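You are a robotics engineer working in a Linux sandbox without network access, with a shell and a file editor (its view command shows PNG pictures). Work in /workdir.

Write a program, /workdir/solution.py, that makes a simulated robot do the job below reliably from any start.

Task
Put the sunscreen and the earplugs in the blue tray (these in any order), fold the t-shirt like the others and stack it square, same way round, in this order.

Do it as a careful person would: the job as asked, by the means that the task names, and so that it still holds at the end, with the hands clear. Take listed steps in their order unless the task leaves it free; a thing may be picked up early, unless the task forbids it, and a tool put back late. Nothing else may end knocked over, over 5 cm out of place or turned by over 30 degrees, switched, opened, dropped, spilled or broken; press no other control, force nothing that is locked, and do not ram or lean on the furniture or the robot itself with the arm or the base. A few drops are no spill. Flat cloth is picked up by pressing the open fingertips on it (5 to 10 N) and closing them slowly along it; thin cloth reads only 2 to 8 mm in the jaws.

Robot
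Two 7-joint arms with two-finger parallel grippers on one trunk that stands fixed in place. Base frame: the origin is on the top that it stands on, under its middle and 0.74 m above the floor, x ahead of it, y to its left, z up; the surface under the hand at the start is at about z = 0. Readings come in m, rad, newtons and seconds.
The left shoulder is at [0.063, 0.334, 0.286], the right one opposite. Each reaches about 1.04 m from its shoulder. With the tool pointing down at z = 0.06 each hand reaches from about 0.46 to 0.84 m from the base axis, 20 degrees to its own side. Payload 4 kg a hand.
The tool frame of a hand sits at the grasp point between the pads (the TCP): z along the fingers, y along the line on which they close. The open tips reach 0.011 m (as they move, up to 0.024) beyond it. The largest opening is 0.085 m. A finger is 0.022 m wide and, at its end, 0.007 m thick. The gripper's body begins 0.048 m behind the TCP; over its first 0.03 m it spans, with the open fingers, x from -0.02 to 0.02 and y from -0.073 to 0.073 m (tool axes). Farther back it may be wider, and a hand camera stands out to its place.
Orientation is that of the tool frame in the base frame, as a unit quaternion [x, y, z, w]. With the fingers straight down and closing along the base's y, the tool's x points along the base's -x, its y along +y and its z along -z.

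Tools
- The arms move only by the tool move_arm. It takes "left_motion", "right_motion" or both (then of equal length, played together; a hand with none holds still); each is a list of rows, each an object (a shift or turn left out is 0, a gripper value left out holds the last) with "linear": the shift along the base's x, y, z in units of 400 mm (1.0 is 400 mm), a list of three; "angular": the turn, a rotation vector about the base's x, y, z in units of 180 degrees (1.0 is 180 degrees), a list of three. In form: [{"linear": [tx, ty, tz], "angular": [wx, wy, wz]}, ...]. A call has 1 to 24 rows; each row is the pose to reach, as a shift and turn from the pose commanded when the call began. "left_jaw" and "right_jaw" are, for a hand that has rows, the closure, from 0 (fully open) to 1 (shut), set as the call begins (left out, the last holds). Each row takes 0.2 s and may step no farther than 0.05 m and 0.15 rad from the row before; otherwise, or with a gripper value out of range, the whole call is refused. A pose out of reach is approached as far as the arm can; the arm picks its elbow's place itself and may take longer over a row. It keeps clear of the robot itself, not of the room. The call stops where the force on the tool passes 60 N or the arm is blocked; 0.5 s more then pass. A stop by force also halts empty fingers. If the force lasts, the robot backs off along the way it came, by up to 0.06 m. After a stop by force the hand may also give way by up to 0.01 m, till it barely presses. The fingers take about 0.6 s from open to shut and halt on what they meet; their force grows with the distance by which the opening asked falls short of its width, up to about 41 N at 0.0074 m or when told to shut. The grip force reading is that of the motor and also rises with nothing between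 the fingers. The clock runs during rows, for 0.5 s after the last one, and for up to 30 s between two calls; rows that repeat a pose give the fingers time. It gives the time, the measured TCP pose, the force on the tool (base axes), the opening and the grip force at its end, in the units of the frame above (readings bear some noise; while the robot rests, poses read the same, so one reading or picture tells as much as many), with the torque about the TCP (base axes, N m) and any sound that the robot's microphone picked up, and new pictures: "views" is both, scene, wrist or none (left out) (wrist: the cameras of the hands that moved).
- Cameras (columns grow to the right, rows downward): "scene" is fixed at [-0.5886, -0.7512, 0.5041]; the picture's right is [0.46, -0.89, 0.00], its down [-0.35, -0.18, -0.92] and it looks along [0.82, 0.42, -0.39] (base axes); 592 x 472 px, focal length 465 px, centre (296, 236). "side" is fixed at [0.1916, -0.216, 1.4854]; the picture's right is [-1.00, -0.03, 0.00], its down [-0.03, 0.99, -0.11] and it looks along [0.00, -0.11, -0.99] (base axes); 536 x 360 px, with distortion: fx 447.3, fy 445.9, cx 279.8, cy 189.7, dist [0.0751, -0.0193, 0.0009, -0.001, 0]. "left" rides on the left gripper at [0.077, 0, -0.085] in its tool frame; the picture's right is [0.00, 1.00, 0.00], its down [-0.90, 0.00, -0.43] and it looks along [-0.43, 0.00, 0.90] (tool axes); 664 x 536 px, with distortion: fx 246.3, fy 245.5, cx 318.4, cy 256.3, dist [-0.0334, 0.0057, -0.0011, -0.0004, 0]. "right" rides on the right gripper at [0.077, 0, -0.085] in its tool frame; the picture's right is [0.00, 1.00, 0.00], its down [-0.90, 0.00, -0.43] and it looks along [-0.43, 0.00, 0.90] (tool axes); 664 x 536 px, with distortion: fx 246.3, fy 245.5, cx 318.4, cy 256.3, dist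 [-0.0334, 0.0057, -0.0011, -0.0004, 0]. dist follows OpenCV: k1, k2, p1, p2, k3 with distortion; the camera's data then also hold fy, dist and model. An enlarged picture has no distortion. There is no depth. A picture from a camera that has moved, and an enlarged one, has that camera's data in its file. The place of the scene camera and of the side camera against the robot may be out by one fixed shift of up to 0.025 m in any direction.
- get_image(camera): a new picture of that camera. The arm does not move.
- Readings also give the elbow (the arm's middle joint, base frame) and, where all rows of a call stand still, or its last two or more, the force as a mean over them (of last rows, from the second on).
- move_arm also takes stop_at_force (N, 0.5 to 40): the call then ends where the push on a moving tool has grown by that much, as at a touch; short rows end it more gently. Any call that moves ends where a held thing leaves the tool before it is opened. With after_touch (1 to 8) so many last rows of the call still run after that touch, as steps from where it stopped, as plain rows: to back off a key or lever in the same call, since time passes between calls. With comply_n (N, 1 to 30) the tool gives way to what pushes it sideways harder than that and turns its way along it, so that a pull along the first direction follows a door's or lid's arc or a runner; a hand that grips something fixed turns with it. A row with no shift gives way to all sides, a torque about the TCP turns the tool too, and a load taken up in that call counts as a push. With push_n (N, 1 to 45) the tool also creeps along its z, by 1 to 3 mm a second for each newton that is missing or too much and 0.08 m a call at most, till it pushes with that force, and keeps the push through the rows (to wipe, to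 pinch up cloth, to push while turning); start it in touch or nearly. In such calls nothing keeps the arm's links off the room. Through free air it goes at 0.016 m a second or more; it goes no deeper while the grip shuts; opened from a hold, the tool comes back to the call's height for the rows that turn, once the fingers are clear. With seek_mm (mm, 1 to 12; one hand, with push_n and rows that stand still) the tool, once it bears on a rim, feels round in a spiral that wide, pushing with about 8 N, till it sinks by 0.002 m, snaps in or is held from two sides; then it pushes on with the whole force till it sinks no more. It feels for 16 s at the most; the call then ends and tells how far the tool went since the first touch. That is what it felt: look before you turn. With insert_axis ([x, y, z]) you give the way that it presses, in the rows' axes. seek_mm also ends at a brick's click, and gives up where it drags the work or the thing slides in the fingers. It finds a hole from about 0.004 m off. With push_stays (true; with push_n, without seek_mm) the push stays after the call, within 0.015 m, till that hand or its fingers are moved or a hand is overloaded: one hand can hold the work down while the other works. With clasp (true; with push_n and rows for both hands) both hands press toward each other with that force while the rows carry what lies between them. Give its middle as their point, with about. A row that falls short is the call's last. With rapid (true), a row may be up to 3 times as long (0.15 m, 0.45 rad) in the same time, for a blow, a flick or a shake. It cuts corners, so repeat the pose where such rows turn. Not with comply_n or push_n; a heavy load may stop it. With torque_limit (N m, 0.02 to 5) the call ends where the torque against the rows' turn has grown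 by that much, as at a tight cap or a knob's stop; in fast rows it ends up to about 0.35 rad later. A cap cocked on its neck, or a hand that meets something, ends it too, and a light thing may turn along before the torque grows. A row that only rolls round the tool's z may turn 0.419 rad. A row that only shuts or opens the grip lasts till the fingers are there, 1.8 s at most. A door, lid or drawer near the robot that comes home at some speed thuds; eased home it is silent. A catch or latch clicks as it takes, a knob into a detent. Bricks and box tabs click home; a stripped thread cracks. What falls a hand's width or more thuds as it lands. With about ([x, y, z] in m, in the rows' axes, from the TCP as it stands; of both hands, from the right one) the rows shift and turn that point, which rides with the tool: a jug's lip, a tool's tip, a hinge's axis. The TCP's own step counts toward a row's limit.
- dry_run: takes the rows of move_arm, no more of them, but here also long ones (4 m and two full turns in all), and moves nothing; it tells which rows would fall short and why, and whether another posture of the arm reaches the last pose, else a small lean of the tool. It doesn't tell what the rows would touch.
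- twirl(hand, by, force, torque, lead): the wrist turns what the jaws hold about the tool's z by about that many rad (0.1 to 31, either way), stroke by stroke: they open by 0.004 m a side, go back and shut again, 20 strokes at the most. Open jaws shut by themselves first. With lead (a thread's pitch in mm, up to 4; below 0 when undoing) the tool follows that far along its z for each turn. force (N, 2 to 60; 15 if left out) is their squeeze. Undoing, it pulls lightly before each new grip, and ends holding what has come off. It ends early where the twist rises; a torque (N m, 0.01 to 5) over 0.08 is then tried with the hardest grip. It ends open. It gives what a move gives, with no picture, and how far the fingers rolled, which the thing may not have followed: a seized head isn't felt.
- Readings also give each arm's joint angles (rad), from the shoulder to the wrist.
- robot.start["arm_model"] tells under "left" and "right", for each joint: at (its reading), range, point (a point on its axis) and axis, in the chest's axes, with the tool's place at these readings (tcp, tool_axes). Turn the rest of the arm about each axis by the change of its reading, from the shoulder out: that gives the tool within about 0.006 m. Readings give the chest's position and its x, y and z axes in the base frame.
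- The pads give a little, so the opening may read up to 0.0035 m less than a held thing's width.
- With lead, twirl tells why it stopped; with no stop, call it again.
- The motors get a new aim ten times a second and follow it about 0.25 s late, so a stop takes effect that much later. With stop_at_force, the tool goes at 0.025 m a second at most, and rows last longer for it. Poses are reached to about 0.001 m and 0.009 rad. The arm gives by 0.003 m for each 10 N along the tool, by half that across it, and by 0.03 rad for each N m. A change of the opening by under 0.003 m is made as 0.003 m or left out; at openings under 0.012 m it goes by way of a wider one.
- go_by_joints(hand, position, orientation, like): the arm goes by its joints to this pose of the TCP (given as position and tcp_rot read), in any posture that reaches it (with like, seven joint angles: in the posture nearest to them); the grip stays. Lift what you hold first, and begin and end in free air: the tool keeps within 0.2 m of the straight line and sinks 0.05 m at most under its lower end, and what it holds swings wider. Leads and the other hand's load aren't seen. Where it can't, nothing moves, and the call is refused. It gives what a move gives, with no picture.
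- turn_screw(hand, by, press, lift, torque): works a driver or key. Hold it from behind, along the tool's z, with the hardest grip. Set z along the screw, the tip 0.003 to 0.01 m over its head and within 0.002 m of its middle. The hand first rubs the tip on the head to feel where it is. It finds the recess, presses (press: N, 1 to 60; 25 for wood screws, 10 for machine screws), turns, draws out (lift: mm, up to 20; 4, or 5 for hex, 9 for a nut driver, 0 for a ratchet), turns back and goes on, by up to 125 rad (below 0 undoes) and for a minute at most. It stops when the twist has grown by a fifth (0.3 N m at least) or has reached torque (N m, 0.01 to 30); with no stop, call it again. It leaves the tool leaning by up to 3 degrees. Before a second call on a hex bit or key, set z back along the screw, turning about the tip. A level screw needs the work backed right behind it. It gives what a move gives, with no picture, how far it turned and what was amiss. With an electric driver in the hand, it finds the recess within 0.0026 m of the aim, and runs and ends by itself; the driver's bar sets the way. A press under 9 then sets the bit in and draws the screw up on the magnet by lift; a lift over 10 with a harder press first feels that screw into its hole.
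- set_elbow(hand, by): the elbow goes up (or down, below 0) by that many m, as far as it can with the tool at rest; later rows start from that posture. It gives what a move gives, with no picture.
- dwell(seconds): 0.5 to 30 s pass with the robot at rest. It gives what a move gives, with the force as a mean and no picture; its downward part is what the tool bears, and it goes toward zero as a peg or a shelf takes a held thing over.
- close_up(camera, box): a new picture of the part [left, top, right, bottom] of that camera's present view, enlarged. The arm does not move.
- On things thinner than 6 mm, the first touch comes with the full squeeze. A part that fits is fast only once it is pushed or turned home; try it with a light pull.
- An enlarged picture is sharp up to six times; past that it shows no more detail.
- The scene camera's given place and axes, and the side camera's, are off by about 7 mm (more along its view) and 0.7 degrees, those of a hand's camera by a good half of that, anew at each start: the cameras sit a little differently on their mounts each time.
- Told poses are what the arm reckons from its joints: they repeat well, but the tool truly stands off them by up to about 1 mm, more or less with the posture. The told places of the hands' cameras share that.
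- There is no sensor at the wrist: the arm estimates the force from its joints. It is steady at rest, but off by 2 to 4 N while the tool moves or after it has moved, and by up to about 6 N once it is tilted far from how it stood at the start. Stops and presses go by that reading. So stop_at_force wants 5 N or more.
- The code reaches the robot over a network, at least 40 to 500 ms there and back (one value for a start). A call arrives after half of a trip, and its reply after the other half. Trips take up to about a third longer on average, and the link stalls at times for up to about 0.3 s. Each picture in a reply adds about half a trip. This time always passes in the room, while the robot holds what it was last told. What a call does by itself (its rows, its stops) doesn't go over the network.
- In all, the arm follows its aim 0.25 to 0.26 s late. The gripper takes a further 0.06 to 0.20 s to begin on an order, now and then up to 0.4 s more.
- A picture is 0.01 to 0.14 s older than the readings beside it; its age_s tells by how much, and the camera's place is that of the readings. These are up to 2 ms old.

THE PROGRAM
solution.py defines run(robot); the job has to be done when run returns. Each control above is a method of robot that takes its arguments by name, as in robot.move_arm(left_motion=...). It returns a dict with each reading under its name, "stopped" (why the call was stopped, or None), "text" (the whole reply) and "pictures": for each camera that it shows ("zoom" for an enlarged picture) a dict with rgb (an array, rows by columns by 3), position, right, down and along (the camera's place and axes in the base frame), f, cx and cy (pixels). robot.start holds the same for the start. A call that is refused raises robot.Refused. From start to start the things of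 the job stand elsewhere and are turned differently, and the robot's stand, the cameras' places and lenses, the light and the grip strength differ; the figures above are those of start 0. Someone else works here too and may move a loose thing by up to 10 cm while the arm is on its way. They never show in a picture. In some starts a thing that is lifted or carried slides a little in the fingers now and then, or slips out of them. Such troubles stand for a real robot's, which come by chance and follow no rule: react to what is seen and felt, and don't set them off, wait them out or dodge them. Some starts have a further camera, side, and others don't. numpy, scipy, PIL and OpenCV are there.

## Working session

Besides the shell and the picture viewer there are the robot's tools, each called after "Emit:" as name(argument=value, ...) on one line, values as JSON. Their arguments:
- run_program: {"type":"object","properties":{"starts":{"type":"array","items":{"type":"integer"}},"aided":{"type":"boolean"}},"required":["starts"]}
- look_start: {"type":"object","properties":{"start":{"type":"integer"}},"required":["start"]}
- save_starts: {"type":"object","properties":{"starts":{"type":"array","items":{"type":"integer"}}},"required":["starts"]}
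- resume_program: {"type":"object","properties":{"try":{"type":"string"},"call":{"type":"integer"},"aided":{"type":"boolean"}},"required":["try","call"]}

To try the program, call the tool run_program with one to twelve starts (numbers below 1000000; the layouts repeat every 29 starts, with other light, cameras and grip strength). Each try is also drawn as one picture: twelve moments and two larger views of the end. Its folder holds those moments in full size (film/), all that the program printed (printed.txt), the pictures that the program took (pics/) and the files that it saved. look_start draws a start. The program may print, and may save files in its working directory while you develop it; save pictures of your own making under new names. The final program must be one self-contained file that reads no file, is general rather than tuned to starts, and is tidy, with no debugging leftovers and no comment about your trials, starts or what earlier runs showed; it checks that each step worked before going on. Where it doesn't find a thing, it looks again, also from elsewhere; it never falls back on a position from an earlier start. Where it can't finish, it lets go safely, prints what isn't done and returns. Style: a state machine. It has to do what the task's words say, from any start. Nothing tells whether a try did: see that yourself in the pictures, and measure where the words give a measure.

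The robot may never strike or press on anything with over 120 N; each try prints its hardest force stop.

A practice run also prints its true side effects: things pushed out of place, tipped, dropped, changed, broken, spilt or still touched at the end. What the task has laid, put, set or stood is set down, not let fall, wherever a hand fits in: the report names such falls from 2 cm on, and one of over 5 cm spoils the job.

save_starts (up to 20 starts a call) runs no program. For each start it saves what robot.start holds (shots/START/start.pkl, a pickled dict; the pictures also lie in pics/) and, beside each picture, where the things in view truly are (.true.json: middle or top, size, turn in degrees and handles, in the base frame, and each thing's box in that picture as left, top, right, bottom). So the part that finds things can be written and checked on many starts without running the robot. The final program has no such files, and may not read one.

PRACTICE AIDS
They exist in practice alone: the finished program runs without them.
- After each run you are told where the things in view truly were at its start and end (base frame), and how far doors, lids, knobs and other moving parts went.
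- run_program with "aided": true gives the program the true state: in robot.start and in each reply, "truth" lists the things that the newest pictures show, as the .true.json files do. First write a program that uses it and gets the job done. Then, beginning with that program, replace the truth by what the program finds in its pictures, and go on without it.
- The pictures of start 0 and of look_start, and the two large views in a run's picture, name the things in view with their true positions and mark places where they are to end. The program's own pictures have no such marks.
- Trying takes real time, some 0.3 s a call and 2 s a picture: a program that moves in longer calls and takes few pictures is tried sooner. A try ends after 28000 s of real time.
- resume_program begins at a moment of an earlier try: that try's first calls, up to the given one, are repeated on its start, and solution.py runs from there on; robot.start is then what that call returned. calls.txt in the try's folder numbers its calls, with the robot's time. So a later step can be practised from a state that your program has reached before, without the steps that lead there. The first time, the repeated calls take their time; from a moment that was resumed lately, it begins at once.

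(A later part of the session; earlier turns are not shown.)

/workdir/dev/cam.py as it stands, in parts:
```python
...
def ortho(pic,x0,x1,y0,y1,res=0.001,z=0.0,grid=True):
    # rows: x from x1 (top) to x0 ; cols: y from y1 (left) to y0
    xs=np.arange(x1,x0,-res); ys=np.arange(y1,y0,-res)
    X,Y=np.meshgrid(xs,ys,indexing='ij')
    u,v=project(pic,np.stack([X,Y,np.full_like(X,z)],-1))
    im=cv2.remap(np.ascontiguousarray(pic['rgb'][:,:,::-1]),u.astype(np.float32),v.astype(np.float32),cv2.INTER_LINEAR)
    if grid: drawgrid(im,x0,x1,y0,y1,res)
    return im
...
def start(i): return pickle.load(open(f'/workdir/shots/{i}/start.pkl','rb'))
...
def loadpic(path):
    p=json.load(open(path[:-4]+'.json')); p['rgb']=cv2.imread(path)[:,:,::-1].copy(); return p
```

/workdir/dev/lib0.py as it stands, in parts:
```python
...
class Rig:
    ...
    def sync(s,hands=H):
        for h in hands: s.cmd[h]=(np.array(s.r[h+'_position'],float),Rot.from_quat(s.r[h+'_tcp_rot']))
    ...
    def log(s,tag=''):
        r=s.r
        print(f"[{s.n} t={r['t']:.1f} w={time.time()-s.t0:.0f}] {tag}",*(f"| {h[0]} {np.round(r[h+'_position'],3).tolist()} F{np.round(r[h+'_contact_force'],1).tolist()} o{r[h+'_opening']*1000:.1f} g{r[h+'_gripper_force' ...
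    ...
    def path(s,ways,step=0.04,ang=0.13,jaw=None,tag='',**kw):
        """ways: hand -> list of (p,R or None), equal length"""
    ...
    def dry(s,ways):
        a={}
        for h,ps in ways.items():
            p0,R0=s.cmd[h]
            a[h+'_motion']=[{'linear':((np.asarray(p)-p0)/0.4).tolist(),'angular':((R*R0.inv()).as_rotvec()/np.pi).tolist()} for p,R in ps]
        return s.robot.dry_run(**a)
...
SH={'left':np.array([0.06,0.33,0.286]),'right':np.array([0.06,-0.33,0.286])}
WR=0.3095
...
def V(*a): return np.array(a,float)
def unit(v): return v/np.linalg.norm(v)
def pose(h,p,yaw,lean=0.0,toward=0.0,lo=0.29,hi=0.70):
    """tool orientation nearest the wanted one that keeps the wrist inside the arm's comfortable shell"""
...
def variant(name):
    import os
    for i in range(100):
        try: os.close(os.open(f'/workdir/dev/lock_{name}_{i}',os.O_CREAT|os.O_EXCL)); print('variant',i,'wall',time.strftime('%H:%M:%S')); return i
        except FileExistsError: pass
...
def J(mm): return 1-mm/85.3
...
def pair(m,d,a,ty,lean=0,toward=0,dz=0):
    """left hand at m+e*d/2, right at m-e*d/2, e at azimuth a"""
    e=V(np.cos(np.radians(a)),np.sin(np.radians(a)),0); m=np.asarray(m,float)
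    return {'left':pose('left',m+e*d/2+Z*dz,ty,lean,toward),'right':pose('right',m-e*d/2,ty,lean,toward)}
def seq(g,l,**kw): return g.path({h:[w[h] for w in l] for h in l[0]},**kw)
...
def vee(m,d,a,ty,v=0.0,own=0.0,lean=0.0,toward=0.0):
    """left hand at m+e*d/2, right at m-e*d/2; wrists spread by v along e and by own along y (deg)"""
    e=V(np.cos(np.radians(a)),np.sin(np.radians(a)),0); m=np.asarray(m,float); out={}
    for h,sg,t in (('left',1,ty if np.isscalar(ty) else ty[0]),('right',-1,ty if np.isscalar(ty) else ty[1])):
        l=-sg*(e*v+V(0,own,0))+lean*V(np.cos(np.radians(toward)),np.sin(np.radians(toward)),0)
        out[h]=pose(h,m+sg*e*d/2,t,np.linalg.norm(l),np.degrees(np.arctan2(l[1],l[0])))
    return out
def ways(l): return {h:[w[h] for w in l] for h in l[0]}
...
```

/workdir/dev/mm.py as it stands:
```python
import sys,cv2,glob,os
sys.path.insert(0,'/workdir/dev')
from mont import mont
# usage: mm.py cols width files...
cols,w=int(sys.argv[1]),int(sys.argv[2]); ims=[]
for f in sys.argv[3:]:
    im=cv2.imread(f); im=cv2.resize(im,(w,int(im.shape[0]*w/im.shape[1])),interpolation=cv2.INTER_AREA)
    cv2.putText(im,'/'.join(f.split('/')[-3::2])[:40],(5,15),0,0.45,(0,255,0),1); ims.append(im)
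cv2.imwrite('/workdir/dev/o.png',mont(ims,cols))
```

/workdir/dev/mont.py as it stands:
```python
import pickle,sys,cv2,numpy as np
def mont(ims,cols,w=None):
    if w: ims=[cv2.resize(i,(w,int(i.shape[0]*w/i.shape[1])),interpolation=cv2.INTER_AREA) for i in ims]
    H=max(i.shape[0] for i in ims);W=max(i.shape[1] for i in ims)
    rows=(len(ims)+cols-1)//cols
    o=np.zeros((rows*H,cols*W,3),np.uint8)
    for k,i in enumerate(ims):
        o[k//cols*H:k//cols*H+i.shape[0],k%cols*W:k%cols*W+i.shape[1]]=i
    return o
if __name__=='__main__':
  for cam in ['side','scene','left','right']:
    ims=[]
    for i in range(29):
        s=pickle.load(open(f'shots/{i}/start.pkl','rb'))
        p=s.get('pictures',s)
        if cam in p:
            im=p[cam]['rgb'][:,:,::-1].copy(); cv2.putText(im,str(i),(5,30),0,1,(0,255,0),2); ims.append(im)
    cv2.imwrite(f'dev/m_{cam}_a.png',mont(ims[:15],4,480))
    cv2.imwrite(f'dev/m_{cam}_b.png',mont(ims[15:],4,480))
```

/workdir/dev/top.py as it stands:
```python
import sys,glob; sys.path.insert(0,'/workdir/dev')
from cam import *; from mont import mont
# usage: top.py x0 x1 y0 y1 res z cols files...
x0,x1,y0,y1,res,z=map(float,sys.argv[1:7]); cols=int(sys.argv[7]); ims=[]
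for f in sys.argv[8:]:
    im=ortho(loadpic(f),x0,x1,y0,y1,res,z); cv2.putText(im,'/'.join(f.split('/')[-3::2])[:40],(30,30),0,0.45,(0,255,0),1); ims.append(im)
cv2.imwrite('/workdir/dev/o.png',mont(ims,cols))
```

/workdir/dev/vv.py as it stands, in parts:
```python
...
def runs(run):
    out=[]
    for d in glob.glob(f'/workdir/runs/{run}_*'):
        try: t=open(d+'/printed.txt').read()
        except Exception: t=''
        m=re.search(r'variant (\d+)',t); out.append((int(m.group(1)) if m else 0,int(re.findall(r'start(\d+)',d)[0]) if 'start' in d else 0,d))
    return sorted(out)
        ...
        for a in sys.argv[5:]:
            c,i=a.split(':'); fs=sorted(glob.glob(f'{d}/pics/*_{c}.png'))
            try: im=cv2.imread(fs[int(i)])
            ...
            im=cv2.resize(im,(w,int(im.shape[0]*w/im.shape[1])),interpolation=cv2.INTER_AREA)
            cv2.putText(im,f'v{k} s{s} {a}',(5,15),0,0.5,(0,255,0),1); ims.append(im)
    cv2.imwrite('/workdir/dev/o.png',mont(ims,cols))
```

```bash
cd /workdir; cat > dev/vt.py <<'E'
import sys,glob; sys.path.insert(0,'/workdir/dev')
from cam import *; from mont import mont; from vv import runs
# usage: vt.py run cols x0 x1 y0 y1 res z cam:index ...
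run,cols=sys.argv[1],int(sys.argv[2]); x0,x1,y0,y1,res,z=map(float,sys.argv[3:9]); ims=[]
for k,s,d in runs(run):
    for a in sys.argv[9:]:
        c,i=a.split(':'); fs=sorted(glob.glob(f'{d}/pics/*_{c}.png'))
        try: im=ortho(loadpic(fs[int(i)]),x0,x1,y0,y1,res,z)
        except IndexError: continue
        cv2.putText(im,f'v{k} s{s} {a}',(30,30),0,0.5,(0,255,0),1); ims.append(im)
cv2.imwrite('/workdir/dev/o.png',mont(ims,cols))
E
python3 dev/vt.py 009 4 0.2 0.72 -0.2 0.42 0.0013 0.02 left:2; for d in runs/009_*; do echo $(grep -o 'variant [0-9]*' $d/printed.txt) $d $(grep -E '^[abrl] ' $d/log.txt) $(grep -E '\] close' $d/log.txt | grep -oE 'o[0-9.]+ g[0-9]+') $(grep -c 'out of reach' $d/log.txt); done | sort -k2 -n
```

```text
variant 0 runs/009_start280 a 0.18 50 5 0 A o2.3 g30 o4.2 g11 o8.0 g13 o8.0 g16 o6.5 g25 o7.2 g18 0
variant 1 runs/009_start106 a 0.18 62 10 0 B o2.0 g37 o4.0 g9 o7.3 g13 o6.5 g30 o8.0 g34 o7.3 g20 0
variant 2 runs/009_start48 a 0.2 70 8 0 C o3.5 g12 o3.5 g14 o7.0 g21 o9.0 g15 o8.2 g31 o3.5 g41 0
variant 3 runs/009_start251 b 0.245 50 8 0 B o2.2 g33 o4.0 g10 o0.0 g26 o2.9 g7 o0.0 g26 o6.8 g25 2
variant 4 runs/009_start135 b 0.19 50 8 0 C o2.8 g31 o4.0 g10 o0.0 g0 o2.8 g32 o0.0 g26 o8.0 g30 0
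variant 5 runs/009_start77 b 0.19 62 10 0 A o2.4 g22 o4.0 g8 o5.6 g1 o4.0 g22 o0.0 g18 o4.4 g22 0
variant 6 runs/009_start193 r 0.245 50 8 0.57 B o2.4 g23 o3.6 g23 o3.6 g23 o2.4 g23 o7.6 g15 o5.6 g17 0
variant 7 runs/009_start338 r 0.245 50 8 0.46 C o2.2 g40 o3.2 g40 o5.0 g4 o4.0 g5 o3.2 g40 o4.0 g40 1
variant 8 runs/009_start309 r 0.22 55 8 0.52 A o1.9 g40 o4.2 g11 o0.0 g26 o5.7 g4 o0.0 g33 o8.7 g41 0
variant 9 runs/009_start19 l 0.245 50 8 0.29 B o2.7 g21 o4.2 g8 o3.4 g21 o5.3 g5 o6.1 g13 o6.1 g16 0
variant 10 runs/009_start164 l 0.22 55 8 0.3 C o2.7 g43 o3.5 g14 o6.7 g32 o6.7 g34 o5.9 g17 o3.2 g42 0
variant 11 runs/009_start222 l 0.245 50 8 0.27 D o2.7 g26 o3.9 g9 o8.7 g10 o7.2 g16 o4.5 g27 o1.5 g22 0
```

View /workdir/dev/o.png

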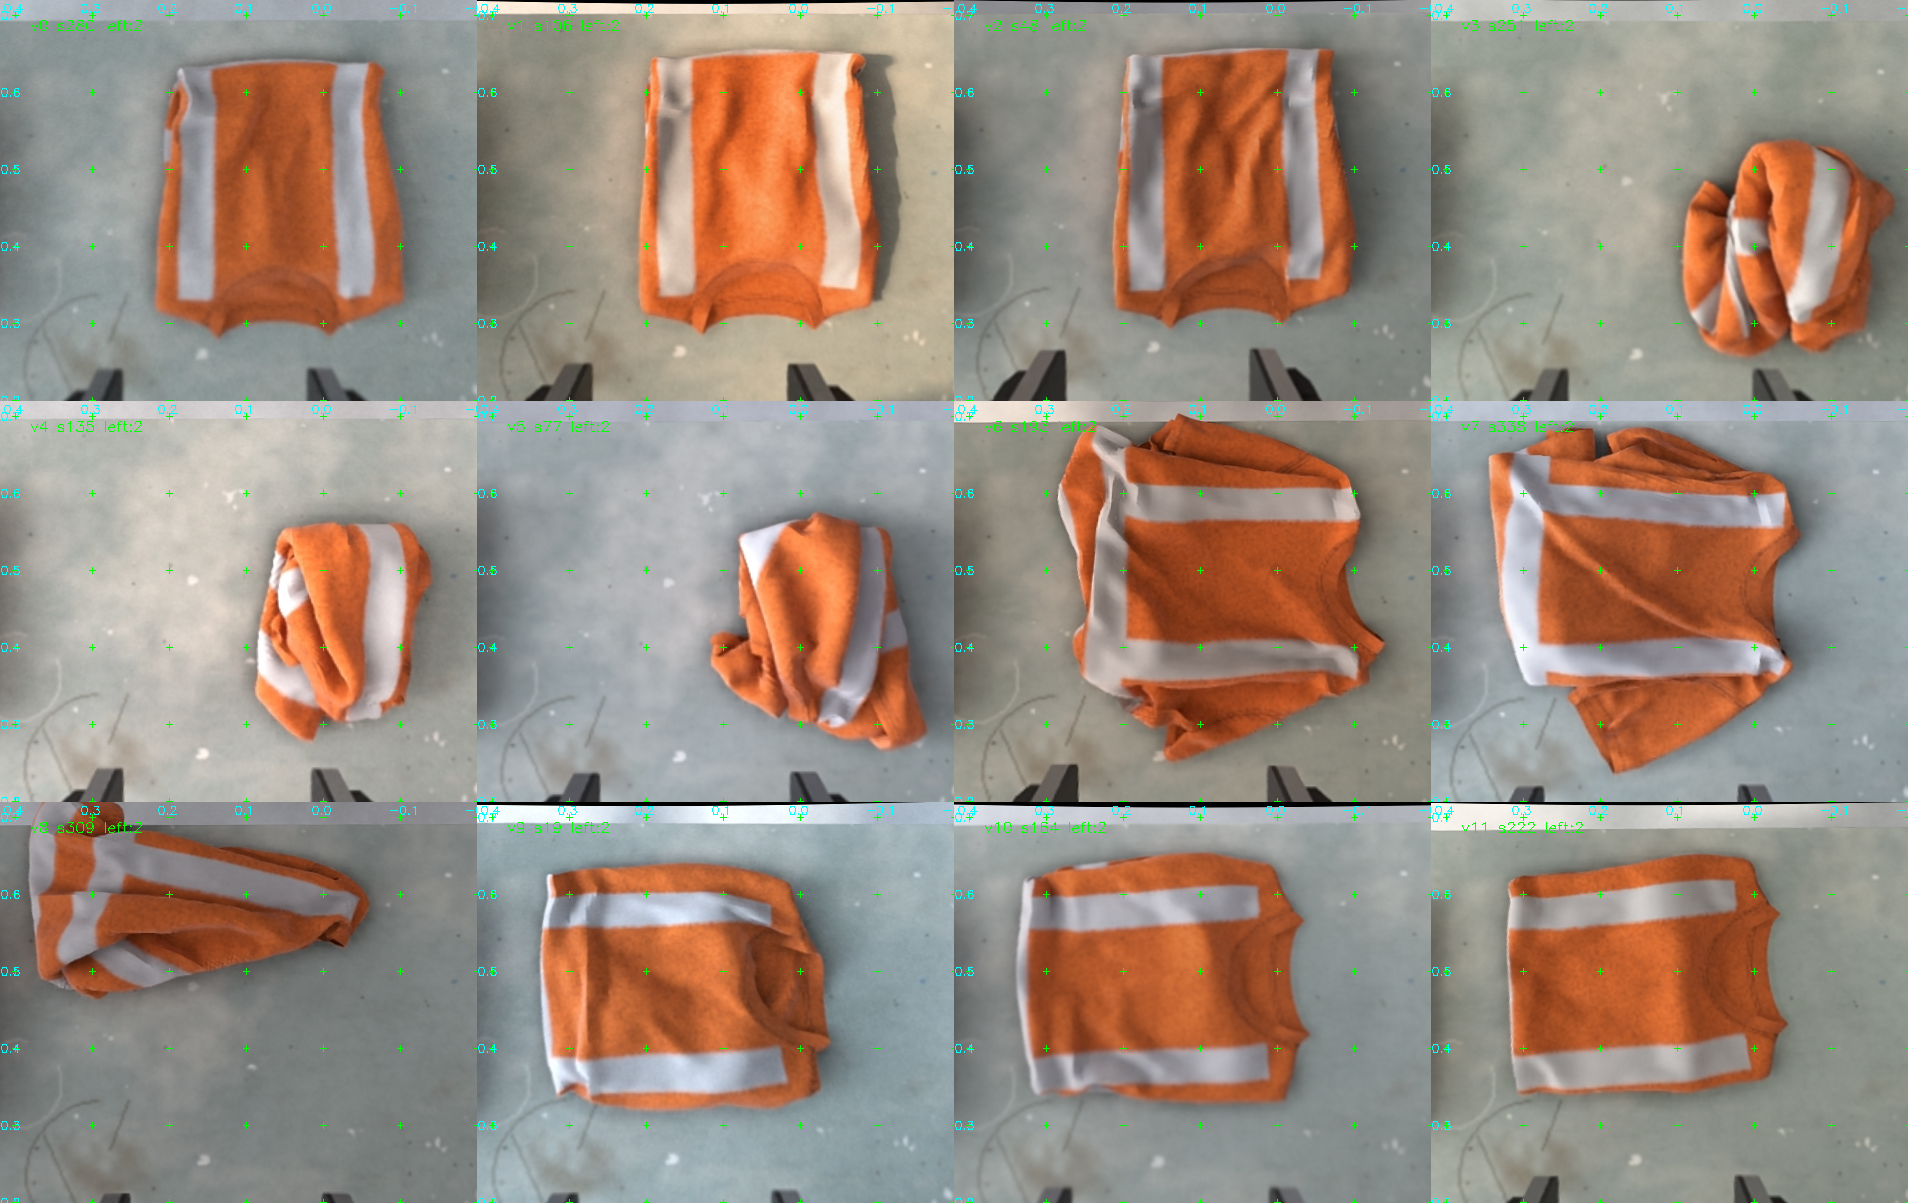

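```bash
cd /workdir; f(){ ls runs/009_start$1/pics/*_$2.png | sed -n "$3p"; }; python3 dev/top.py 0.2 0.72 -0.2 0.42 0.0013 0.02 3 $(for s in 280 106 48 19 164 222; do f $s left '$'; done); cp dev/o.png dev/o1.png;  python3 dev/mm.py 4 480 $(for s in 280 106 48; do for i in 2 3 4 5; do f $s scene $i; done; done); python3 -c "
import cv2,numpy as np
a=cv2.imread('dev/o1.png');b=cv2.imread('dev/o.png');a=np.pad(a,((0,0),(0,b.shape[1]-a.shape[1]),(0,0)));cv2.imwrite('dev/o.png',np.vstack([a,b]))"; for s in 280 106 48 222; do grep -E '^(strip|package|hang|end| own)' runs/009_start$s/log.txt | cut -c1-300; done
```

```text
strip own [[0.537, 0.383, 0.002], [0.449, 0.362, 0.002], [0.554, -0.144, 0.001], [0.441, -0.147, 0.005]] neck [0.482, -0.284, 0.002] top 0.024 open 0.53 corners [[0.345, 0.373, 0.009], [0.348, -0.271, 0.006], [0.611, -0.272, 0.015], [0.61, 0.386, 0.022]] {}
 own [[0.599, 0.114, 0.091], [0.424, 0.086, 0.095], [0.501, 0.072, 0.143], [0.523, 0.06, 0.136]] neck [0.487, 0.038, 0.058] top 0.416 open 0.09 corners [[0.356, 0.102, 0.154], [0.355, 0.017, 0.07], [0.652, 0.041, 0.109], [0.614, 0.165, 0.117]] {}
package own [[0.34, -0.043, 0.005], [0.347, 0.143, 0.004], [0.381, 0.065, 0.005], [0.367, 0.037, 0.017]] neck [0.291, 0.061, 0.002] top 0.044 open 0.31 corners [[0.31, 0.219, 0.005], [0.321, -0.109, 0.01], [0.624, -0.078, 0.028], [0.631, 0.185, 0.018]] {}
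hang own [[0.468, -0.047, 0.343], [0.457, 0.153, 0.332], [0.44, 0.063, 0.267], [0.437, 0.019, 0.266]] neck [0.441, 0.056, 0.313] top 0.378 open 0.11 corners [[0.446, 0.202, 0.338], [0.446, -0.09, 0.352], [0.536, -0.094, 0.126], [0.538, 0.179, 0.126]] {}
end own [[0.348, -0.045, 0.01], [0.353, 0.151, 0.004], [0.408, 0.056, 0.005], [0.418, 0.005, 0.005]] neck [0.315, 0.053, 0.002] top 0.043 open 0.3 corners [[0.306, 0.199, 0.015], [0.311, -0.089, 0.022], [0.626, -0.095, 0.022], [0.629, 0.186, 0.011]] {}
strip own [[0.524, 0.391, 0.002], [0.426, 0.379, 0.001], [0.539, -0.132, 0.001], [0.438, -0.148, 0.008]] neck [0.486, -0.275, 0.002] top 0.026 open 0.53 corners [[0.333, 0.378, 0.002], [0.351, -0.268, 0.009], [0.616, -0.266, 0.011], [0.603, 0.394, 0.014]] {}
 own [[0.565, 0.115, 0.098], [0.418, 0.098, 0.098], [0.502, 0.089, 0.153], [0.501, 0.061, 0.146]] neck [0.476, 0.047, 0.059] top 0.419 open 0.09 corners [[0.356, 0.123, 0.156], [0.345, 0.023, 0.074], [0.637, 0.045, 0.101], [0.626, 0.154, 0.115]] {}
package own [[0.378, 0.0, 0.01], [0.36, 0.125, 0.007], [0.385, 0.055, 0.007], [0.379, 0.031, 0.023]] neck [0.296, 0.054, 0.002] top 0.042 open 0.3 corners [[0.301, 0.202, 0.008], [0.313, -0.092, 0.01], [0.639, -0.068, 0.021], [0.633, 0.193, 0.015]] {}
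hang own [[0.471, -0.04, 0.33], [0.485, 0.169, 0.325], [0.473, 0.089, 0.258], [0.464, 0.045, 0.277]] neck [0.421, 0.066, 0.341] top 0.384 open 0.14 corners [[0.416, 0.186, 0.363], [0.428, -0.066, 0.355], [0.598, -0.067, 0.139], [0.587, 0.202, 0.138]] {}
end own [[0.392, -0.038, 0.001], [0.368, 0.151, 0.005], [0.421, 0.07, 0.006], [0.422, 0.03, 0.007]] neck [0.296, 0.069, 0.002] top 0.044 open 0.31 corners [[0.31, 0.212, 0.013], [0.309, -0.058, 0.016], [0.642, -0.081, 0.016], [0.645, 0.204, 0.021]] {}
strip own [[0.513, 0.381, 0.003], [0.429, 0.364, 0.002], [0.552, -0.138, 0.001], [0.43, -0.156, 0.011]] neck [0.482, -0.283, 0.002] top 0.025 open 0.51 corners [[0.333, 0.358, 0.002], [0.352, -0.27, 0.001], [0.61, -0.272, 0.017], [0.603, 0.387, 0.009]] {}
 own [[0.6, 0.1, 0.097], [0.425, 0.093, 0.1], [0.512, 0.081, 0.159], [0.51, 0.06, 0.138]] neck [0.479, 0.043, 0.06] top 0.419 open 0.09 corners [[0.355, 0.118, 0.107], [0.348, 0.025, 0.073], [0.651, 0.036, 0.1], [0.636, 0.133, 0.116]] {}
package own [[0.371, -0.032, 0.004], [0.36, 0.132, 0.005], [0.382, 0.056, 0.014], [0.384, 0.027, 0.012]] neck [0.299, 0.061, 0.002] top 0.039 open 0.3 corners [[0.305, 0.208, 0.009], [0.324, -0.095, 0.015], [0.642, -0.073, 0.017], [0.631, 0.191, 0.026]] {}
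hang own [[0.464, 0.199, 0.002], [0.487, 0.157, 0.336], [0.452, 0.13, 0.256], [0.489, -0.084, 0.159]] neck [0.422, 0.071, 0.341] top 0.383 open 0.16 corners [[0.428, 0.194, 0.353], [0.458, -0.083, 0.342], [0.554, -0.081, 0.148], [0.627, 0.209, 0.164]] {}
end own [[0.573, 0.216, 0.002], [0.373, 0.156, 0.005], [0.47, 0.121, 0.001], [0.547, -0.077, 0.001]] neck [0.294, 0.079, 0.002] top 0.069 open 0.3 corners [[0.309, 0.2, 0.003], [0.318, -0.043, 0.006], [0.66, -0.032, 0.015], [0.641, 0.215, 0.024]] {}
strip own [[0.538, 0.383, 0.002], [0.437, 0.373, 0.002], [0.549, -0.143, 0.001], [0.433, -0.152, 0.009]] neck [0.481, -0.285, 0.002] top 0.026 open 0.53 corners [[0.341, 0.374, 0.002], [0.346, -0.272, 0.006], [0.611, -0.271, 0.008], [0.613, 0.382, 0.009]] {}
 own [[0.534, -0.023, 0.002], [0.427, -0.041, 0.002], [0.523, -0.122, 0.008], [0.441, -0.141, 0.021]] neck [0.486, -0.264, 0.002] top 0.263 open 0.2 corners [[0.333, -0.034, 0.002], [0.355, -0.264, 0.004], [0.614, -0.25, 0.008], [0.609, -0.013, 0.002]] {}
package own [[0.549, 0.119, 0.002], [0.439, 0.101, 0.001], [0.534, 0.086, 0.012], [0.477, 0.078, 0.014]] neck [0.506, -0.024, 0.002] top 0.039 open 0.31 corners [[0.346, 0.308, 0.022], [0.359, -0.022, 0.003], [0.646, -0.001, 0.014], [0.63, 0.316, 0.013]] {}
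hang own [[0.539, 0.112, 0.002], [0.43, 0.097, 0.001], [0.349, 0.113, 0.182], [0.635, 0.179, 0.118]] neck [0.456, 0.105, 0.309] top 0.378 open 0.16 corners [[0.35, 0.253, 0.056], [0.334, 0.078, 0.014], [0.614, 0.084, 0.014], [0.623, 0.261, 0.043]] {}
end own [[0.537, 0.12, 0.001], [0.43, 0.089, 0.001], [0.371, 0.179, 0.019], [0.683, 0.25, 0.001]] neck [0.461, 0.02, 0.002] top 0.066 open 0.3 corners [[0.319, 0.3, 0.036], [0.343, -0.013, 0.007], [0.602, 0.033, 0.015], [0.617, 0.321, 0.018]] {}
```

View /workdir/dev/o.png

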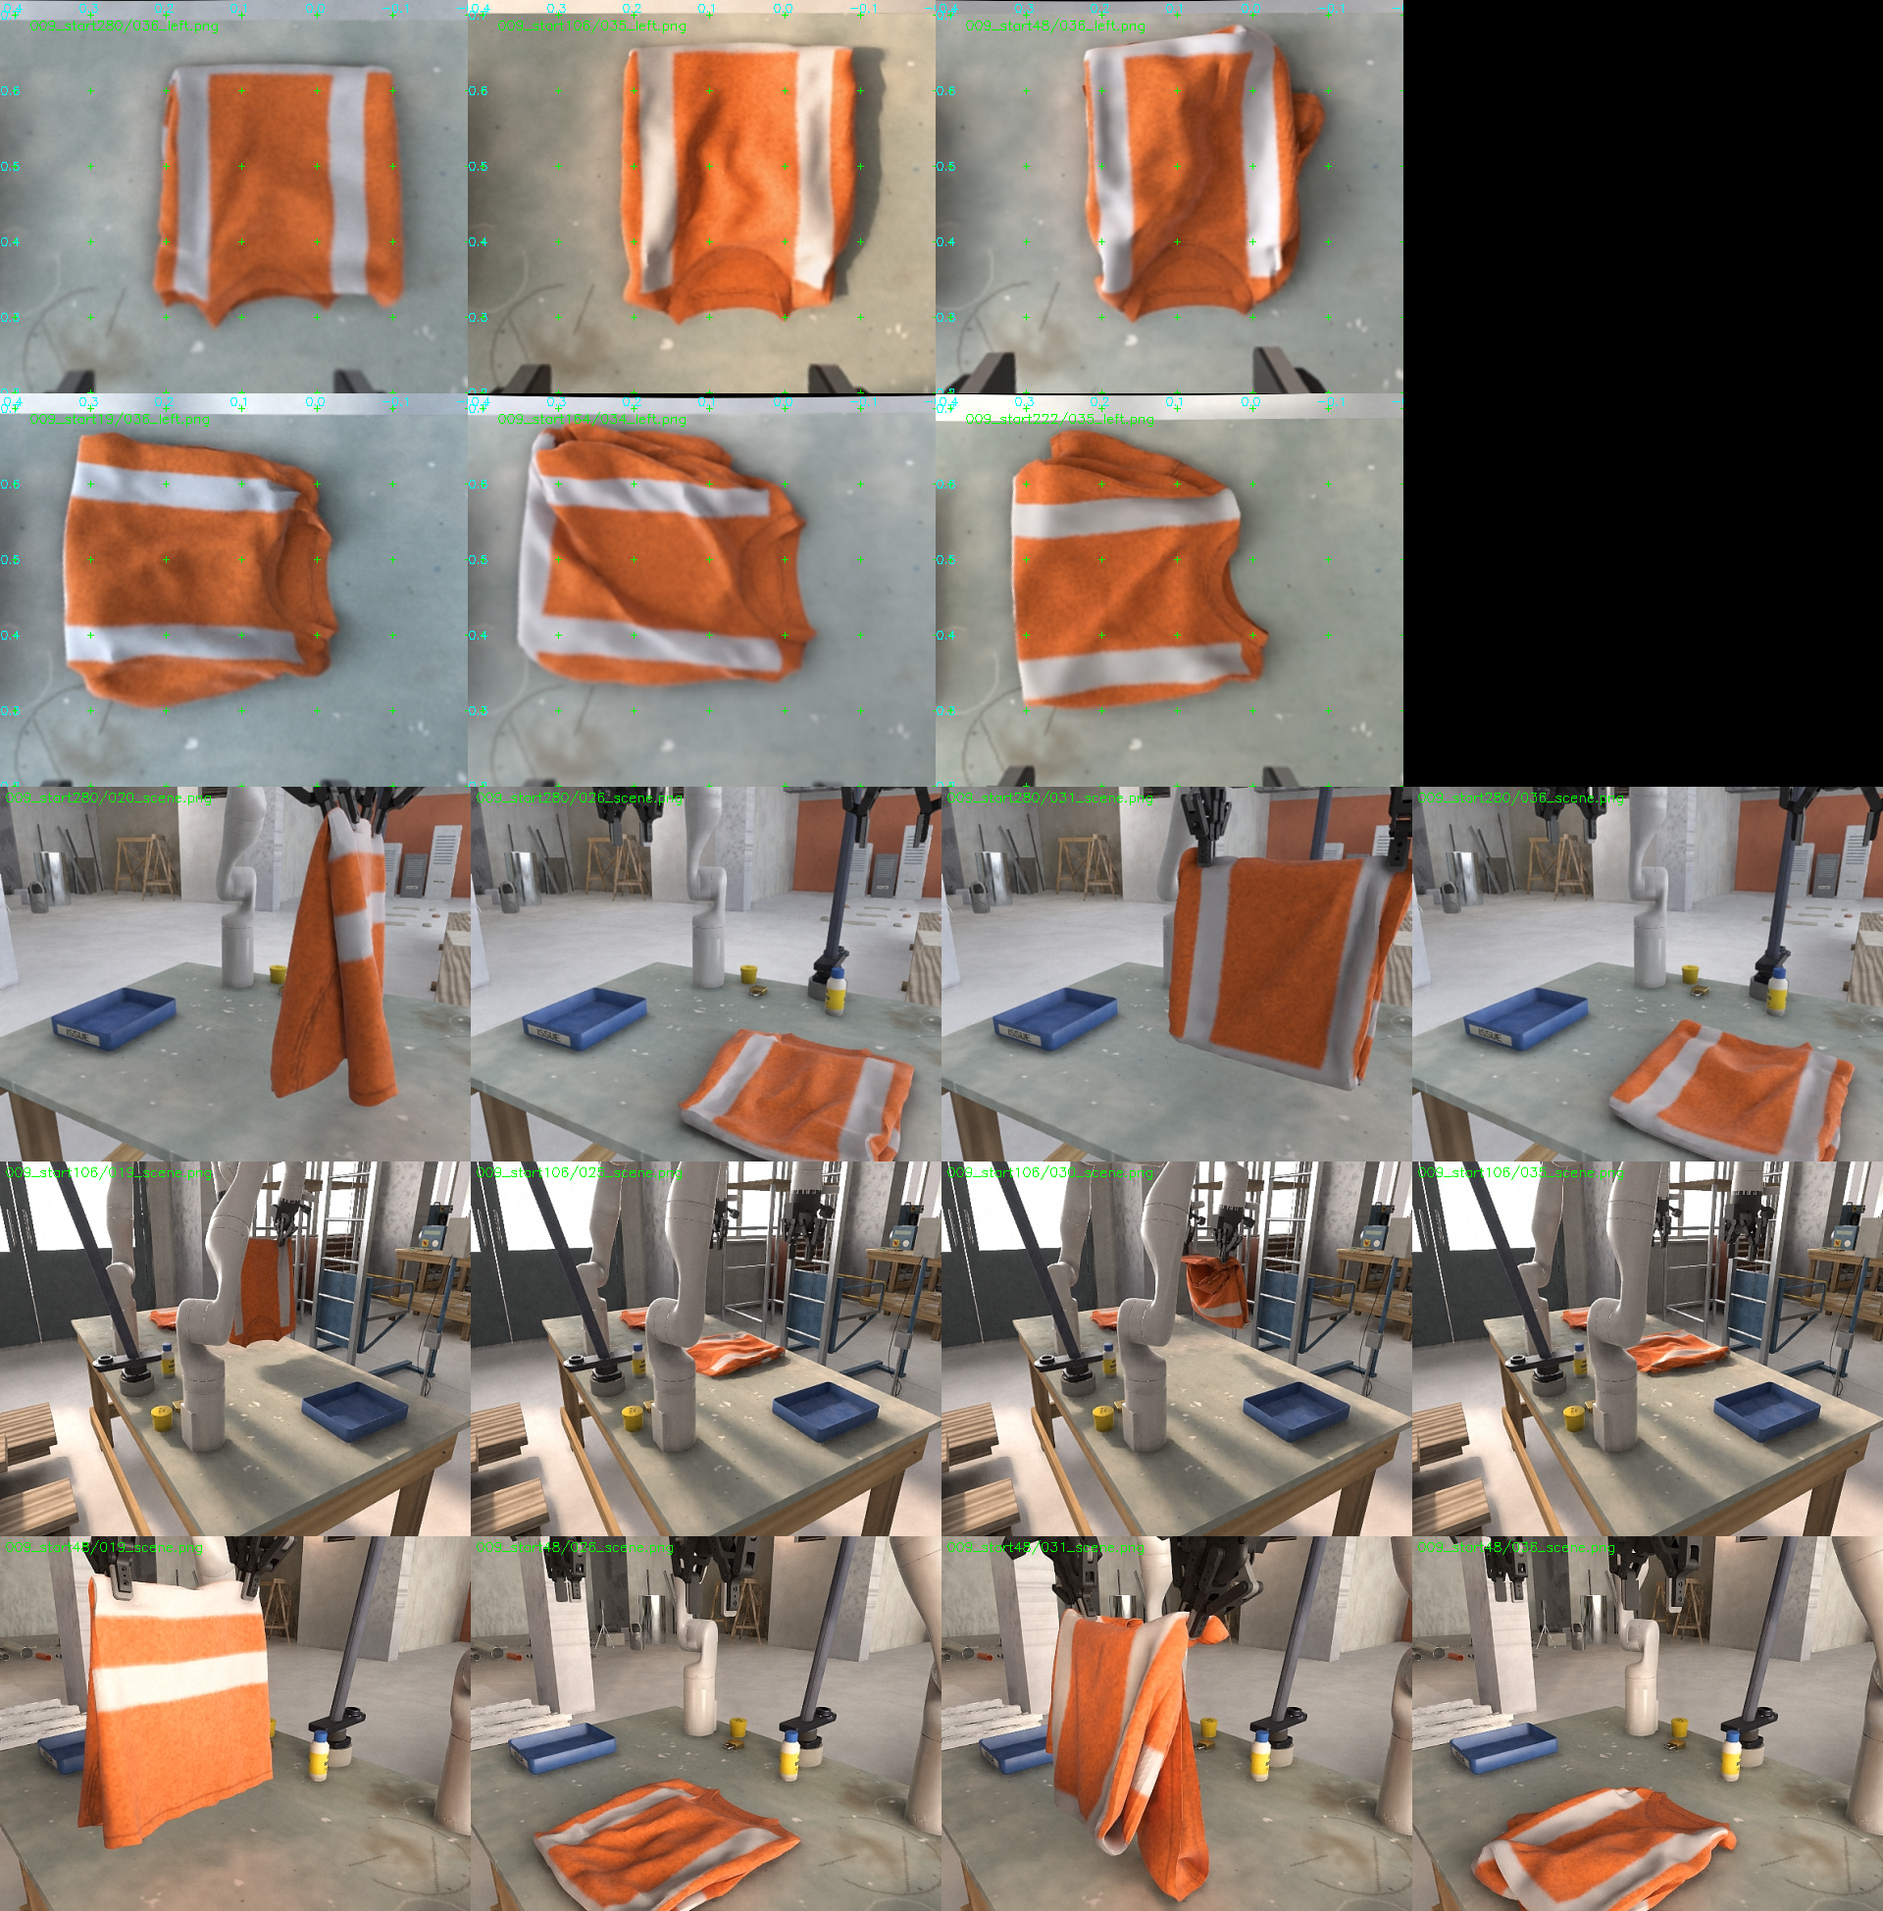

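```bash
cd /workdir; python3 - <<'E'
import sys; sys.path.insert(0,'dev')
from cam import *
s=start(0); m=s['arm_model']
for h in ('left','right'):
    print(h,{k:v for k,v in m[h].items() if k!='joints'})
    for j in m[h]['joints']: print('  ',j)
for i in range(0,29,2):
    s=start(i); print(i,s['left_position'],s['left_joint angles'],s['right_position'],s['right_joint angles'])
E
cat runs/009_start280/calls.txt | cut -c1-200 | head -20
```

```text
left {'at': [0.67806, 0.48939, -0.33126, 1.35106, 0.15813, 1.32645, 2.13052], 'range': [[-3.05433, 3.05433], [-2.19911, 2.19911], [-3.05433, 3.05433], [0.03491, 2.53073], [-3.05433, 3.05433], [-2.04204, 2.04204], [-3.05433, 3.05433]], 'point': [[0.06, 0.33, -0.1283], [0.0634, 0.3342, 0.0], [0.1444, 0.2771, 0.1857], [0.2162, 0.2115, 0.3724], [0.3183, 0.0366, 0.323], [0.3728, -0.0507, 0.2975], [0.3726, -0.0508, 0.13]], 'axis': [[0.0, 0.0, -1.0], [0.6273, 0.7788, 0.0], [0.3661, -0.2949, 0.8826], [0.8168, 0.5564, -0.1529], [0.5151, -0.8225, -0.2414], [0.8475, 0.5308, -0.0002], [0.0002, -0.0006, -1.0]], 'slides': [False, False, False, False, False, False, False], 'tcp': [0.3727, -0.0509, -0.012], 'tool_axes': [[-1.0, 0.0003, -0.0002], [0.0003, 1.0, -0.0006], [0.0002, -0.0006, -1.0]]}
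1 5.2 s move_arm
2 6.2 s move_arm
3 8.1 s move_arm
4 13.8 s move_arm
5 19.7 s move_arm
6 23.4 s move_arm
7 27.9 s move_arm
8 30.4 s move_arm
9 33.8 s move_arm
10 37.3 s move_arm
11 39.2 s move_arm
12 44.9 s move_arm
13 47.8 s move_arm
14 52.1 s move_arm
15 56.8 s move_arm
16 58.1 s move_arm
17 59.4 s move_arm
18 62.3 s move_arm
19 66.1 s move_arm
20 68.6 s move_armTraceback (most recent call last):
  File "<stdin>", line 6, in <module>
KeyError: 'joints'
```

```bash
cd /workdir; python3 - <<'E'
import sys; sys.path.insert(0,'dev')
from cam import *
s=start(0); m=s['arm_model']
print(m['right'])
for i in range(0,29,2):
    s=start(i); print(i,s['left_position'],s['left_joint angles'],s['right_position'],s['right_joint angles'])
E
```

```text
{'at': [0.22532, 0.29182, 0.76794, 1.66958, -0.21171, 1.26571, -2.55621], 'range': [[-3.05433, 3.05433], [-2.19911, 2.19911], [-3.05433, 3.05433], [0.03491, 2.53073], [-3.05433, 3.05433], [-2.04204, 2.04204], [-3.05433, 3.05433]], 'point': [[0.06, -0.33, -0.1283], [0.0612, -0.3352, 0.0], [0.1216, -0.3279, 0.2015], [0.1837, -0.309, 0.4017], [0.3526, -0.4134, 0.3379], [0.4369, -0.4691, 0.3061], [0.437, -0.4688, 0.1386]], 'axis': [[0.0, 0.0, 1.0], [-0.2235, 0.9747, 0.0], [-0.2804, -0.0643, -0.9577], [0.4877, 0.8498, -0.1998], [-0.7951, 0.5269, 0.3003], [0.5526, 0.8335, 0.0005], [-0.0003, -0.0004, 1.0]], 'slides': [False, False, False, False, False, False, False], 'tcp': [0.4371, -0.4688, -0.0034], 'tool_axes': [[-1.0, 0.0, -0.0003], [0.0, 1.0, 0.0004], [0.0003, 0.0004, -1.0]]}
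0 [0.3727, -0.0507, 0.2735] [0.677, 0.489, -0.332, 1.351, 0.159, 1.326, 2.131] [0.4373, -0.4687, 0.2823] [0.225, 0.291, 0.768, 1.67, -0.211, 1.265, -2.557]
2 [0.373, -0.0514, 0.2469] [0.7, 0.506, -0.293, 1.407, 0.148, 1.251, 2.135] [0.4327, -0.5584, 0.3223] [-0.164, 0.325, 0.552, 1.454, -0.169, 1.408, -2.423]
4 [0.4534, 0.0752, 0.3504] [0.305, 0.412, -0.433, 1.237, 0.169, 1.527, 2.428] [0.5349, -0.4145, 0.2416] [0.363, 0.567, 0.894, 1.491, -0.449, 1.3, -2.567]
6 [0.4512, 0.0868, 0.2913] [0.239, 0.426, -0.482, 1.421, 0.197, 1.346, 2.412] [0.4441, -0.3834, 0.2538] [0.81, 0.539, 1.445, 1.784, -0.553, 1.323, -2.375]
8 [0.5432, -0.0014, 0.3269] [0.456, 0.737, -0.401, 0.757, 0.267, 1.682, 2.412] [0.4011, -0.5785, 0.3187] [-0.342, 0.278, 0.396, 1.51, -0.11, 1.375, -2.395]
10 [0.4408, 0.1333, 0.3129] [0.11, 0.339, -0.517, 1.477, 0.169, 1.37, 2.505] [0.4522, -0.302, 0.2692] [-0.803, 0.724, -1.545, 1.679, 0.728, 1.471, 2.321]
12 [0.4514, 0.0877, 0.2708] [0.23, 0.44, -0.487, 1.47, 0.208, 1.285, 2.403] [0.4458, -0.3624, 0.2949] [2.082, -0.721, 1.463, 1.691, 0.716, 1.552, 2.468]
14 [0.4403, 0.133, 0.2801] [0.082, 0.368, -0.559, 1.555, 0.202, 1.278, 2.477] [0.3699, -0.2736, 0.3364] [2.061, -0.553, 1.257, 1.775, 0.524, 1.559, 2.278]
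16 [0.5433, -0.0174, 0.2934] [0.564, 0.738, -0.148, 0.824, 0.099, 1.585, 2.468] [0.0625, -0.6765, 0.3155] [-1.395, 0.099, 0.194, 1.728, -0.021, 1.318, -1.55]
18 [0.4264, 0.1737, 0.2782] [-0.098, 0.314, -0.661, 1.653, 0.201, 1.243, 2.534] [0.4723, -0.2695, 0.3321] [-0.642, 0.564, -1.34, 1.452, 0.546, 1.55, 2.47]
20 [0.5369, 0.0839, 0.3007] [0.25, 0.602, -0.445, 1.098, 0.248, 1.491, 2.496] [0.5075, -0.3498, 0.2656] [0.658, 0.529, 1.119, 1.567, -0.483, 1.349, -2.627]
22 [0.5417, 0.0432, 0.2949] [0.36, 0.658, -0.38, 1.004, 0.229, 1.517, 2.463] [0.4292, -0.3344, 0.2733] [2.105, -0.707, 1.459, 1.796, 0.707, 1.47, 2.375]
24 [0.458, 0.0399, 0.2555] [0.412, 0.504, -0.349, 1.391, 0.175, 1.276, 2.368] [0.4022, -0.366, 0.2962] [-2.243, -0.712, -1.302, 1.758, -0.682, 1.599, -2.145]
26 [0.3755, -0.0231, 0.2591] [0.759, 0.436, -0.122, 1.459, 0.054, 1.25, 2.255] [0.3614, -0.5294, 0.3319] [-0.169, 0.126, 0.483, 1.655, -0.059, 1.375, -2.48]
28 [0.4515, 0.0856, 0.316] [0.321, 0.394, -0.36, 1.361, 0.138, 1.408, 2.466] [0.4446, -0.3128, 0.2517] [-0.843, 0.764, -1.578, 1.742, 0.771, 1.452, 2.29]
```

```bash
cd /workdir; cat >> dev/lib0.py <<'E'
from scipy.optimize import least_squares
class Arm:
    def __init__(s,start,h):
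        m=start['arm_model'][h]; s.h=h
        s.at=np.array(m['at']); s.rng=np.array(m['range']); s.pt=np.array(m['point'])+start['chest position']; s.ax=np.array(m['axis'])
        s.tcp=np.array(m['tcp'])+start['chest position']; s.axes=np.array(m['tool_axes']).T
    def fk(s,q):
        Rs=Rot.from_rotvec(s.ax*(q-s.at)[:,None]).as_matrix(); R=np.eye(3); t=np.zeros(3); pts=[]
        for Ri,p in zip(Rs,s.pt):
            pts.append(R@p+t); t=t+R@(p-Ri@p); R=R@Ri
        return R@s.tcp+t,R@s.axes,np.array(pts)
    def ik(s,p,R,swivel=0.0):
        """swivel: elbow outward, deg"""
        sg=1 if s.h=='left' else -1
        w=p-WR*R.apply(Z); d=w-SH[s.h]; az=np.arctan2(d[1],d[0]); side=V(-np.sin(az),np.cos(az),0)*sg
        up=np.cross(unit(d),side*sg); n=side*np.cos(np.radians(swivel))-up*np.sin(np.radians(swivel))
        x=R.apply([1,0,0]); roll=np.arctan2(x@side*sg,x@V(np.cos(az),np.sin(az),0)+x[2]*0.7)
        M=R.as_matrix()
        def f(q):
            a,b,pts=s.fk(q)
            return np.r_[a-p,0.3*(b-M).ravel(),0.3*(pts[3]-SH[s.h])@n]
        q0=np.clip([-sg*az,0.5,0,1.4,0,1.2,-sg*roll],s.rng[:,0]+.01,s.rng[:,1]-.01)
        r=least_squares(f,q0,bounds=s.rng.T,max_nfev=40)
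        return r.x,np.linalg.norm(r.fun)
def joints(g,h,p,R,swivel=0.0,tag='joints'):
    q,e=Arm(g.robot.start,h).ik(np.asarray(p,float),R,swivel)
    try: g.r=g.robot.go_by_joints(hand=h,position=list(map(float,p)),orientation=R.as_quat().tolist(),like=q.tolist())
    except g.robot.Refused as x: print('REFUSED',h,x,file=g.f); return False
    g.n+=1; g.sync([h]); g.log(tag); print('   want',np.round(q,2),round(e,4),'got',g.r[h+'_joint angles'],file=g.f,flush=True)
    return True
def qlog(g): print('   q',*[(np.round(g.r[h+'_joint angles'],2).tolist(),np.round(g.r[h+'_elbow'],2).tolist()) for h in H],file=g.f,flush=True)
E
python3 - <<'E'
import sys; sys.path.insert(0,'/workdir/dev')
from cam import *; from lib0 import *
s=start(0); print([k for k in s])
for h in H:
    A=Arm(s,h)
    for i in (2,12):
        p,R,pts=A.fk(np.array(start(i)[h+'_joint angles'])); print(p,start(i)[h+'_position'],pts[3],start(i)[h+'_elbow'])
    for yaw in (90,180,270):
      for sw in (0,30):
        t=time.time(); q,e=A.ik(*pose(h,V(0.5,0.1,0.3),yaw),sw); print(h,yaw,sw,np.round(q,2),round(e,4),np.round(A.fk(q)[2][3],2),round(time.time()-t,3))
E
```

```text
['stopped', 'text', 't', 'left_position', 'left_tcp_rot', 'left_contact_force', 'left_moment', 'left_opening', 'left_gripper_force', 'left_joint angles', 'left_elbow', 'right_position', 'right_tcp_rot', 'right_contact_force', 'right_moment', 'right_opening', 'right_gripper_force', 'right_joint angles', 'right_elbow', 'chest position', 'chest axes', 'pictures', 'arm_model']
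[ 0.37263909 -0.05138414  0.24721744] [0.373, -0.0514, 0.2469] [0.21827979 0.20404528 0.65488087] [0.2182, 0.2038, 0.6551]
[0.45163812 0.08809512 0.27059591] [0.4514, 0.0877, 0.2708] [0.23317056 0.29578808 0.66790957] [0.2329, 0.2959, 0.668]
left 90 0 [ 0.51  0.46  0.05  1.28 -0.02  1.4   1.11] 0.0 [0.23 0.24 0.66] 0.005
left 90 30 [ 0.03  0.59 -0.83  1.26  0.42  1.47  0.76] 0.0 [0.29 0.33 0.64] 0.005
left 180 0 [ 0.51  0.46  0.05  1.28 -0.02  1.4  -0.46] 0.0 [0.23 0.24 0.66] 0.003
left 180 30 [ 0.03  0.59 -0.83  1.26  0.42  1.47 -0.81] 0.0 [0.29 0.33 0.64] 0.005
left 270 0 [ 0.51  0.46  0.05  1.28 -0.02  1.4  -2.03] 0.0 [0.23 0.24 0.66] 0.004
left 270 30 [ 0.03  0.59 -0.83  1.26  0.42  1.47 -2.38] 0.0 [0.29 0.33 0.64] 0.005
[ 0.43248149 -0.55890808  0.32294301] [0.4327, -0.5584, 0.3223] [ 0.19452479 -0.3585894   0.68356715] [0.1951, -0.3589, 0.683]
[ 0.44593971 -0.36326702  0.29473994] [0.4458, -0.3624, 0.2949] [ 0.20314261 -0.56260076  0.60609143] [0.2028, -0.5618, 0.6059]
right 90 0 [ 0.79  0.8   0.06  0.67 -0.05  1.67 -2.32] 0.0 [ 0.28 -0.12  0.58] 0.005
right 90 30 [ 0.6   0.86 -0.57  0.66  0.43  1.71 -2.52] 0.0 [ 0.32 -0.16  0.56] 0.006
right 180 0 [ 0.79  0.8   0.06  0.67 -0.05  1.67 -0.75] 0.0 [ 0.28 -0.12  0.58] 0.005
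right 180 30 [ 0.61  0.86 -0.57  0.65  0.43  1.71 -0.95] 0.0 [ 0.32 -0.16  0.56] 0.006
right 270 0 [ 0.79  0.8   0.06  0.67 -0.05  1.67  0.82] 0.0 [ 0.28 -0.12  0.58] 0.005
right 270 30 [ 0.61  0.86 -0.57  0.65  0.43  1.71  0.63] 0.0 [ 0.32 -0.16  0.56] 0.006
```

```bash
cd /workdir; cat > solution.py <<'E'
import sys; sys.path.insert(0,'/workdir/dev')
from lib0 import *
def E(a): return V(np.cos(np.radians(a)),np.sin(np.radians(a)),0)
def run(robot):
    g=Rig(robot); qlog(g)
    def t(tag,l):
        r=g.dry(ways(l)); print(tag,r['text'][:420].replace('\n',' / ').replace('the arm would meet','meet').replace('hand would fall short','').replace('another posture of the arm reaches the last pose','').replace('no clear posture reaches the last pose from here',''),file=g.f,flush=True)
    def home(yl=180,yr=180,sw=0):
        joints(g,'left',*pose('left',V(0.45,0.28,0.35),yl),sw); joints(g,'right',*pose('right',V(0.45,-0.28,0.35),yr),sw)
    def carry(y0,a0,ty,d,v,own,px,py,pyaw):
        m=V(0.48,y0,0); f=E(pyaw-90); s=V(px,py,0)-f*0.17; e=V(px,py,0)+f*0.165; da=pyaw-a0; ty=np.array(ty,float)
        P=lambda p,k,o: vee(p,d,a0+da*k,ty+da*k,v,o)
        return [P(m+Z*0.03,0,own),P(m+Z*0.47,0,own),P((2*m+s)/3+Z*0.47,0.4,own*.8),P((m+2*s)/3+Z*0.47,0.8,own*.4),P(s+Z*0.47,1,0),P(s+Z*0.42,1,0),P((s+e)/2+Z*0.25,1,0),P(e+Z*0.08,1,0)]
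    for sw in (0,25):
      for ty in ((180,180),(180,360)):
        home(180,180 if ty[1]==180 else 270,sw)
        seq(g,[vee(V(0.48,0.1,0.25),0.4,135,(180,(ty[1]+180)/2+(45 if ty[1]>180 else 0)),10,10),vee(V(0.48,0.147,0.15),0.24,180,ty,15,10)],step=0.048,ang=0.148,jaw={h:J(50) for h in H}); qlog(g)
        for px,py in ((0.40,0.45),(0.45,0.45),(0.44,0.52)):
            for d,v,own in ((0.18,8,5),(0.16,12,5),(0.16,20,5),(0.14,20,10)):
                t(f'A sw{sw} ty{ty} pile {px},{py} d{d} v{v} own{own}',carry(0.147,180,ty,d,v,own,px,py,90))
      home(180,180,sw)
      seq(g,[vee(V(0.48,-0.15,0.25),0.4,45,180,10,10),vee(V(0.48,-0.277,0.15),0.24,0,180,15,10)],step=0.048,ang=0.148); qlog(g)
      for px,py,pyaw in ((0.357,0.296,93),(0.45,0.32,87),(0.377,0.365,100),(0.343,0.242,92)):
        for d,v,own in ((0.18,8,5),(0.16,12,5),(0.16,20,5),(0.14,20,10)):
            t(f'B sw{sw} pile {px},{py} d{d} v{v} own{own}',carry(-0.277,0,(180,180),d,v,own,px,py,pyaw))
      home(180,180,sw)
      for S,Hh in ((V(0.25,-0.39,0),V(0.62,-0.46,0)),(V(0.21,-0.43,0),V(0.58,-0.5,0))):
        for lean,tow in ((15,-150),(25,-150),(25,-120),(35,-120),(25,-90)):
            ty=tow+360 if tow<-100 else 180
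            l=[{'left':pose('left',V(0.35,-0.15,0.2),ty,lean,tow),'right':pose('right',Hh+Z*0.2,183)}]+[{'left':pose('left',S+Z*z,ty,lean,tow),'right':pose('right',Hh+Z*z,183)} for z in (0.1,0.025)]
            l+=[{'left':pose('left',S+V(0.03,0.1,0.12),ty-15,lean,tow),'right':pose('right',Hh+Z*0.12,170)},pair(V(0.45,-0.3,0.35),0.5,130,135),pair(V(0.41,-0.25,0.53),0.63,90,90),pair(V(0.655,-0.25,0.315),0.63,90,90),pair(V(0.355,-0.25,0.033),0.63,90,90)]
            t(f'B1 sw{sw} S{S} lean{lean} {tow}',l)
E
```

```text
(no output)
```

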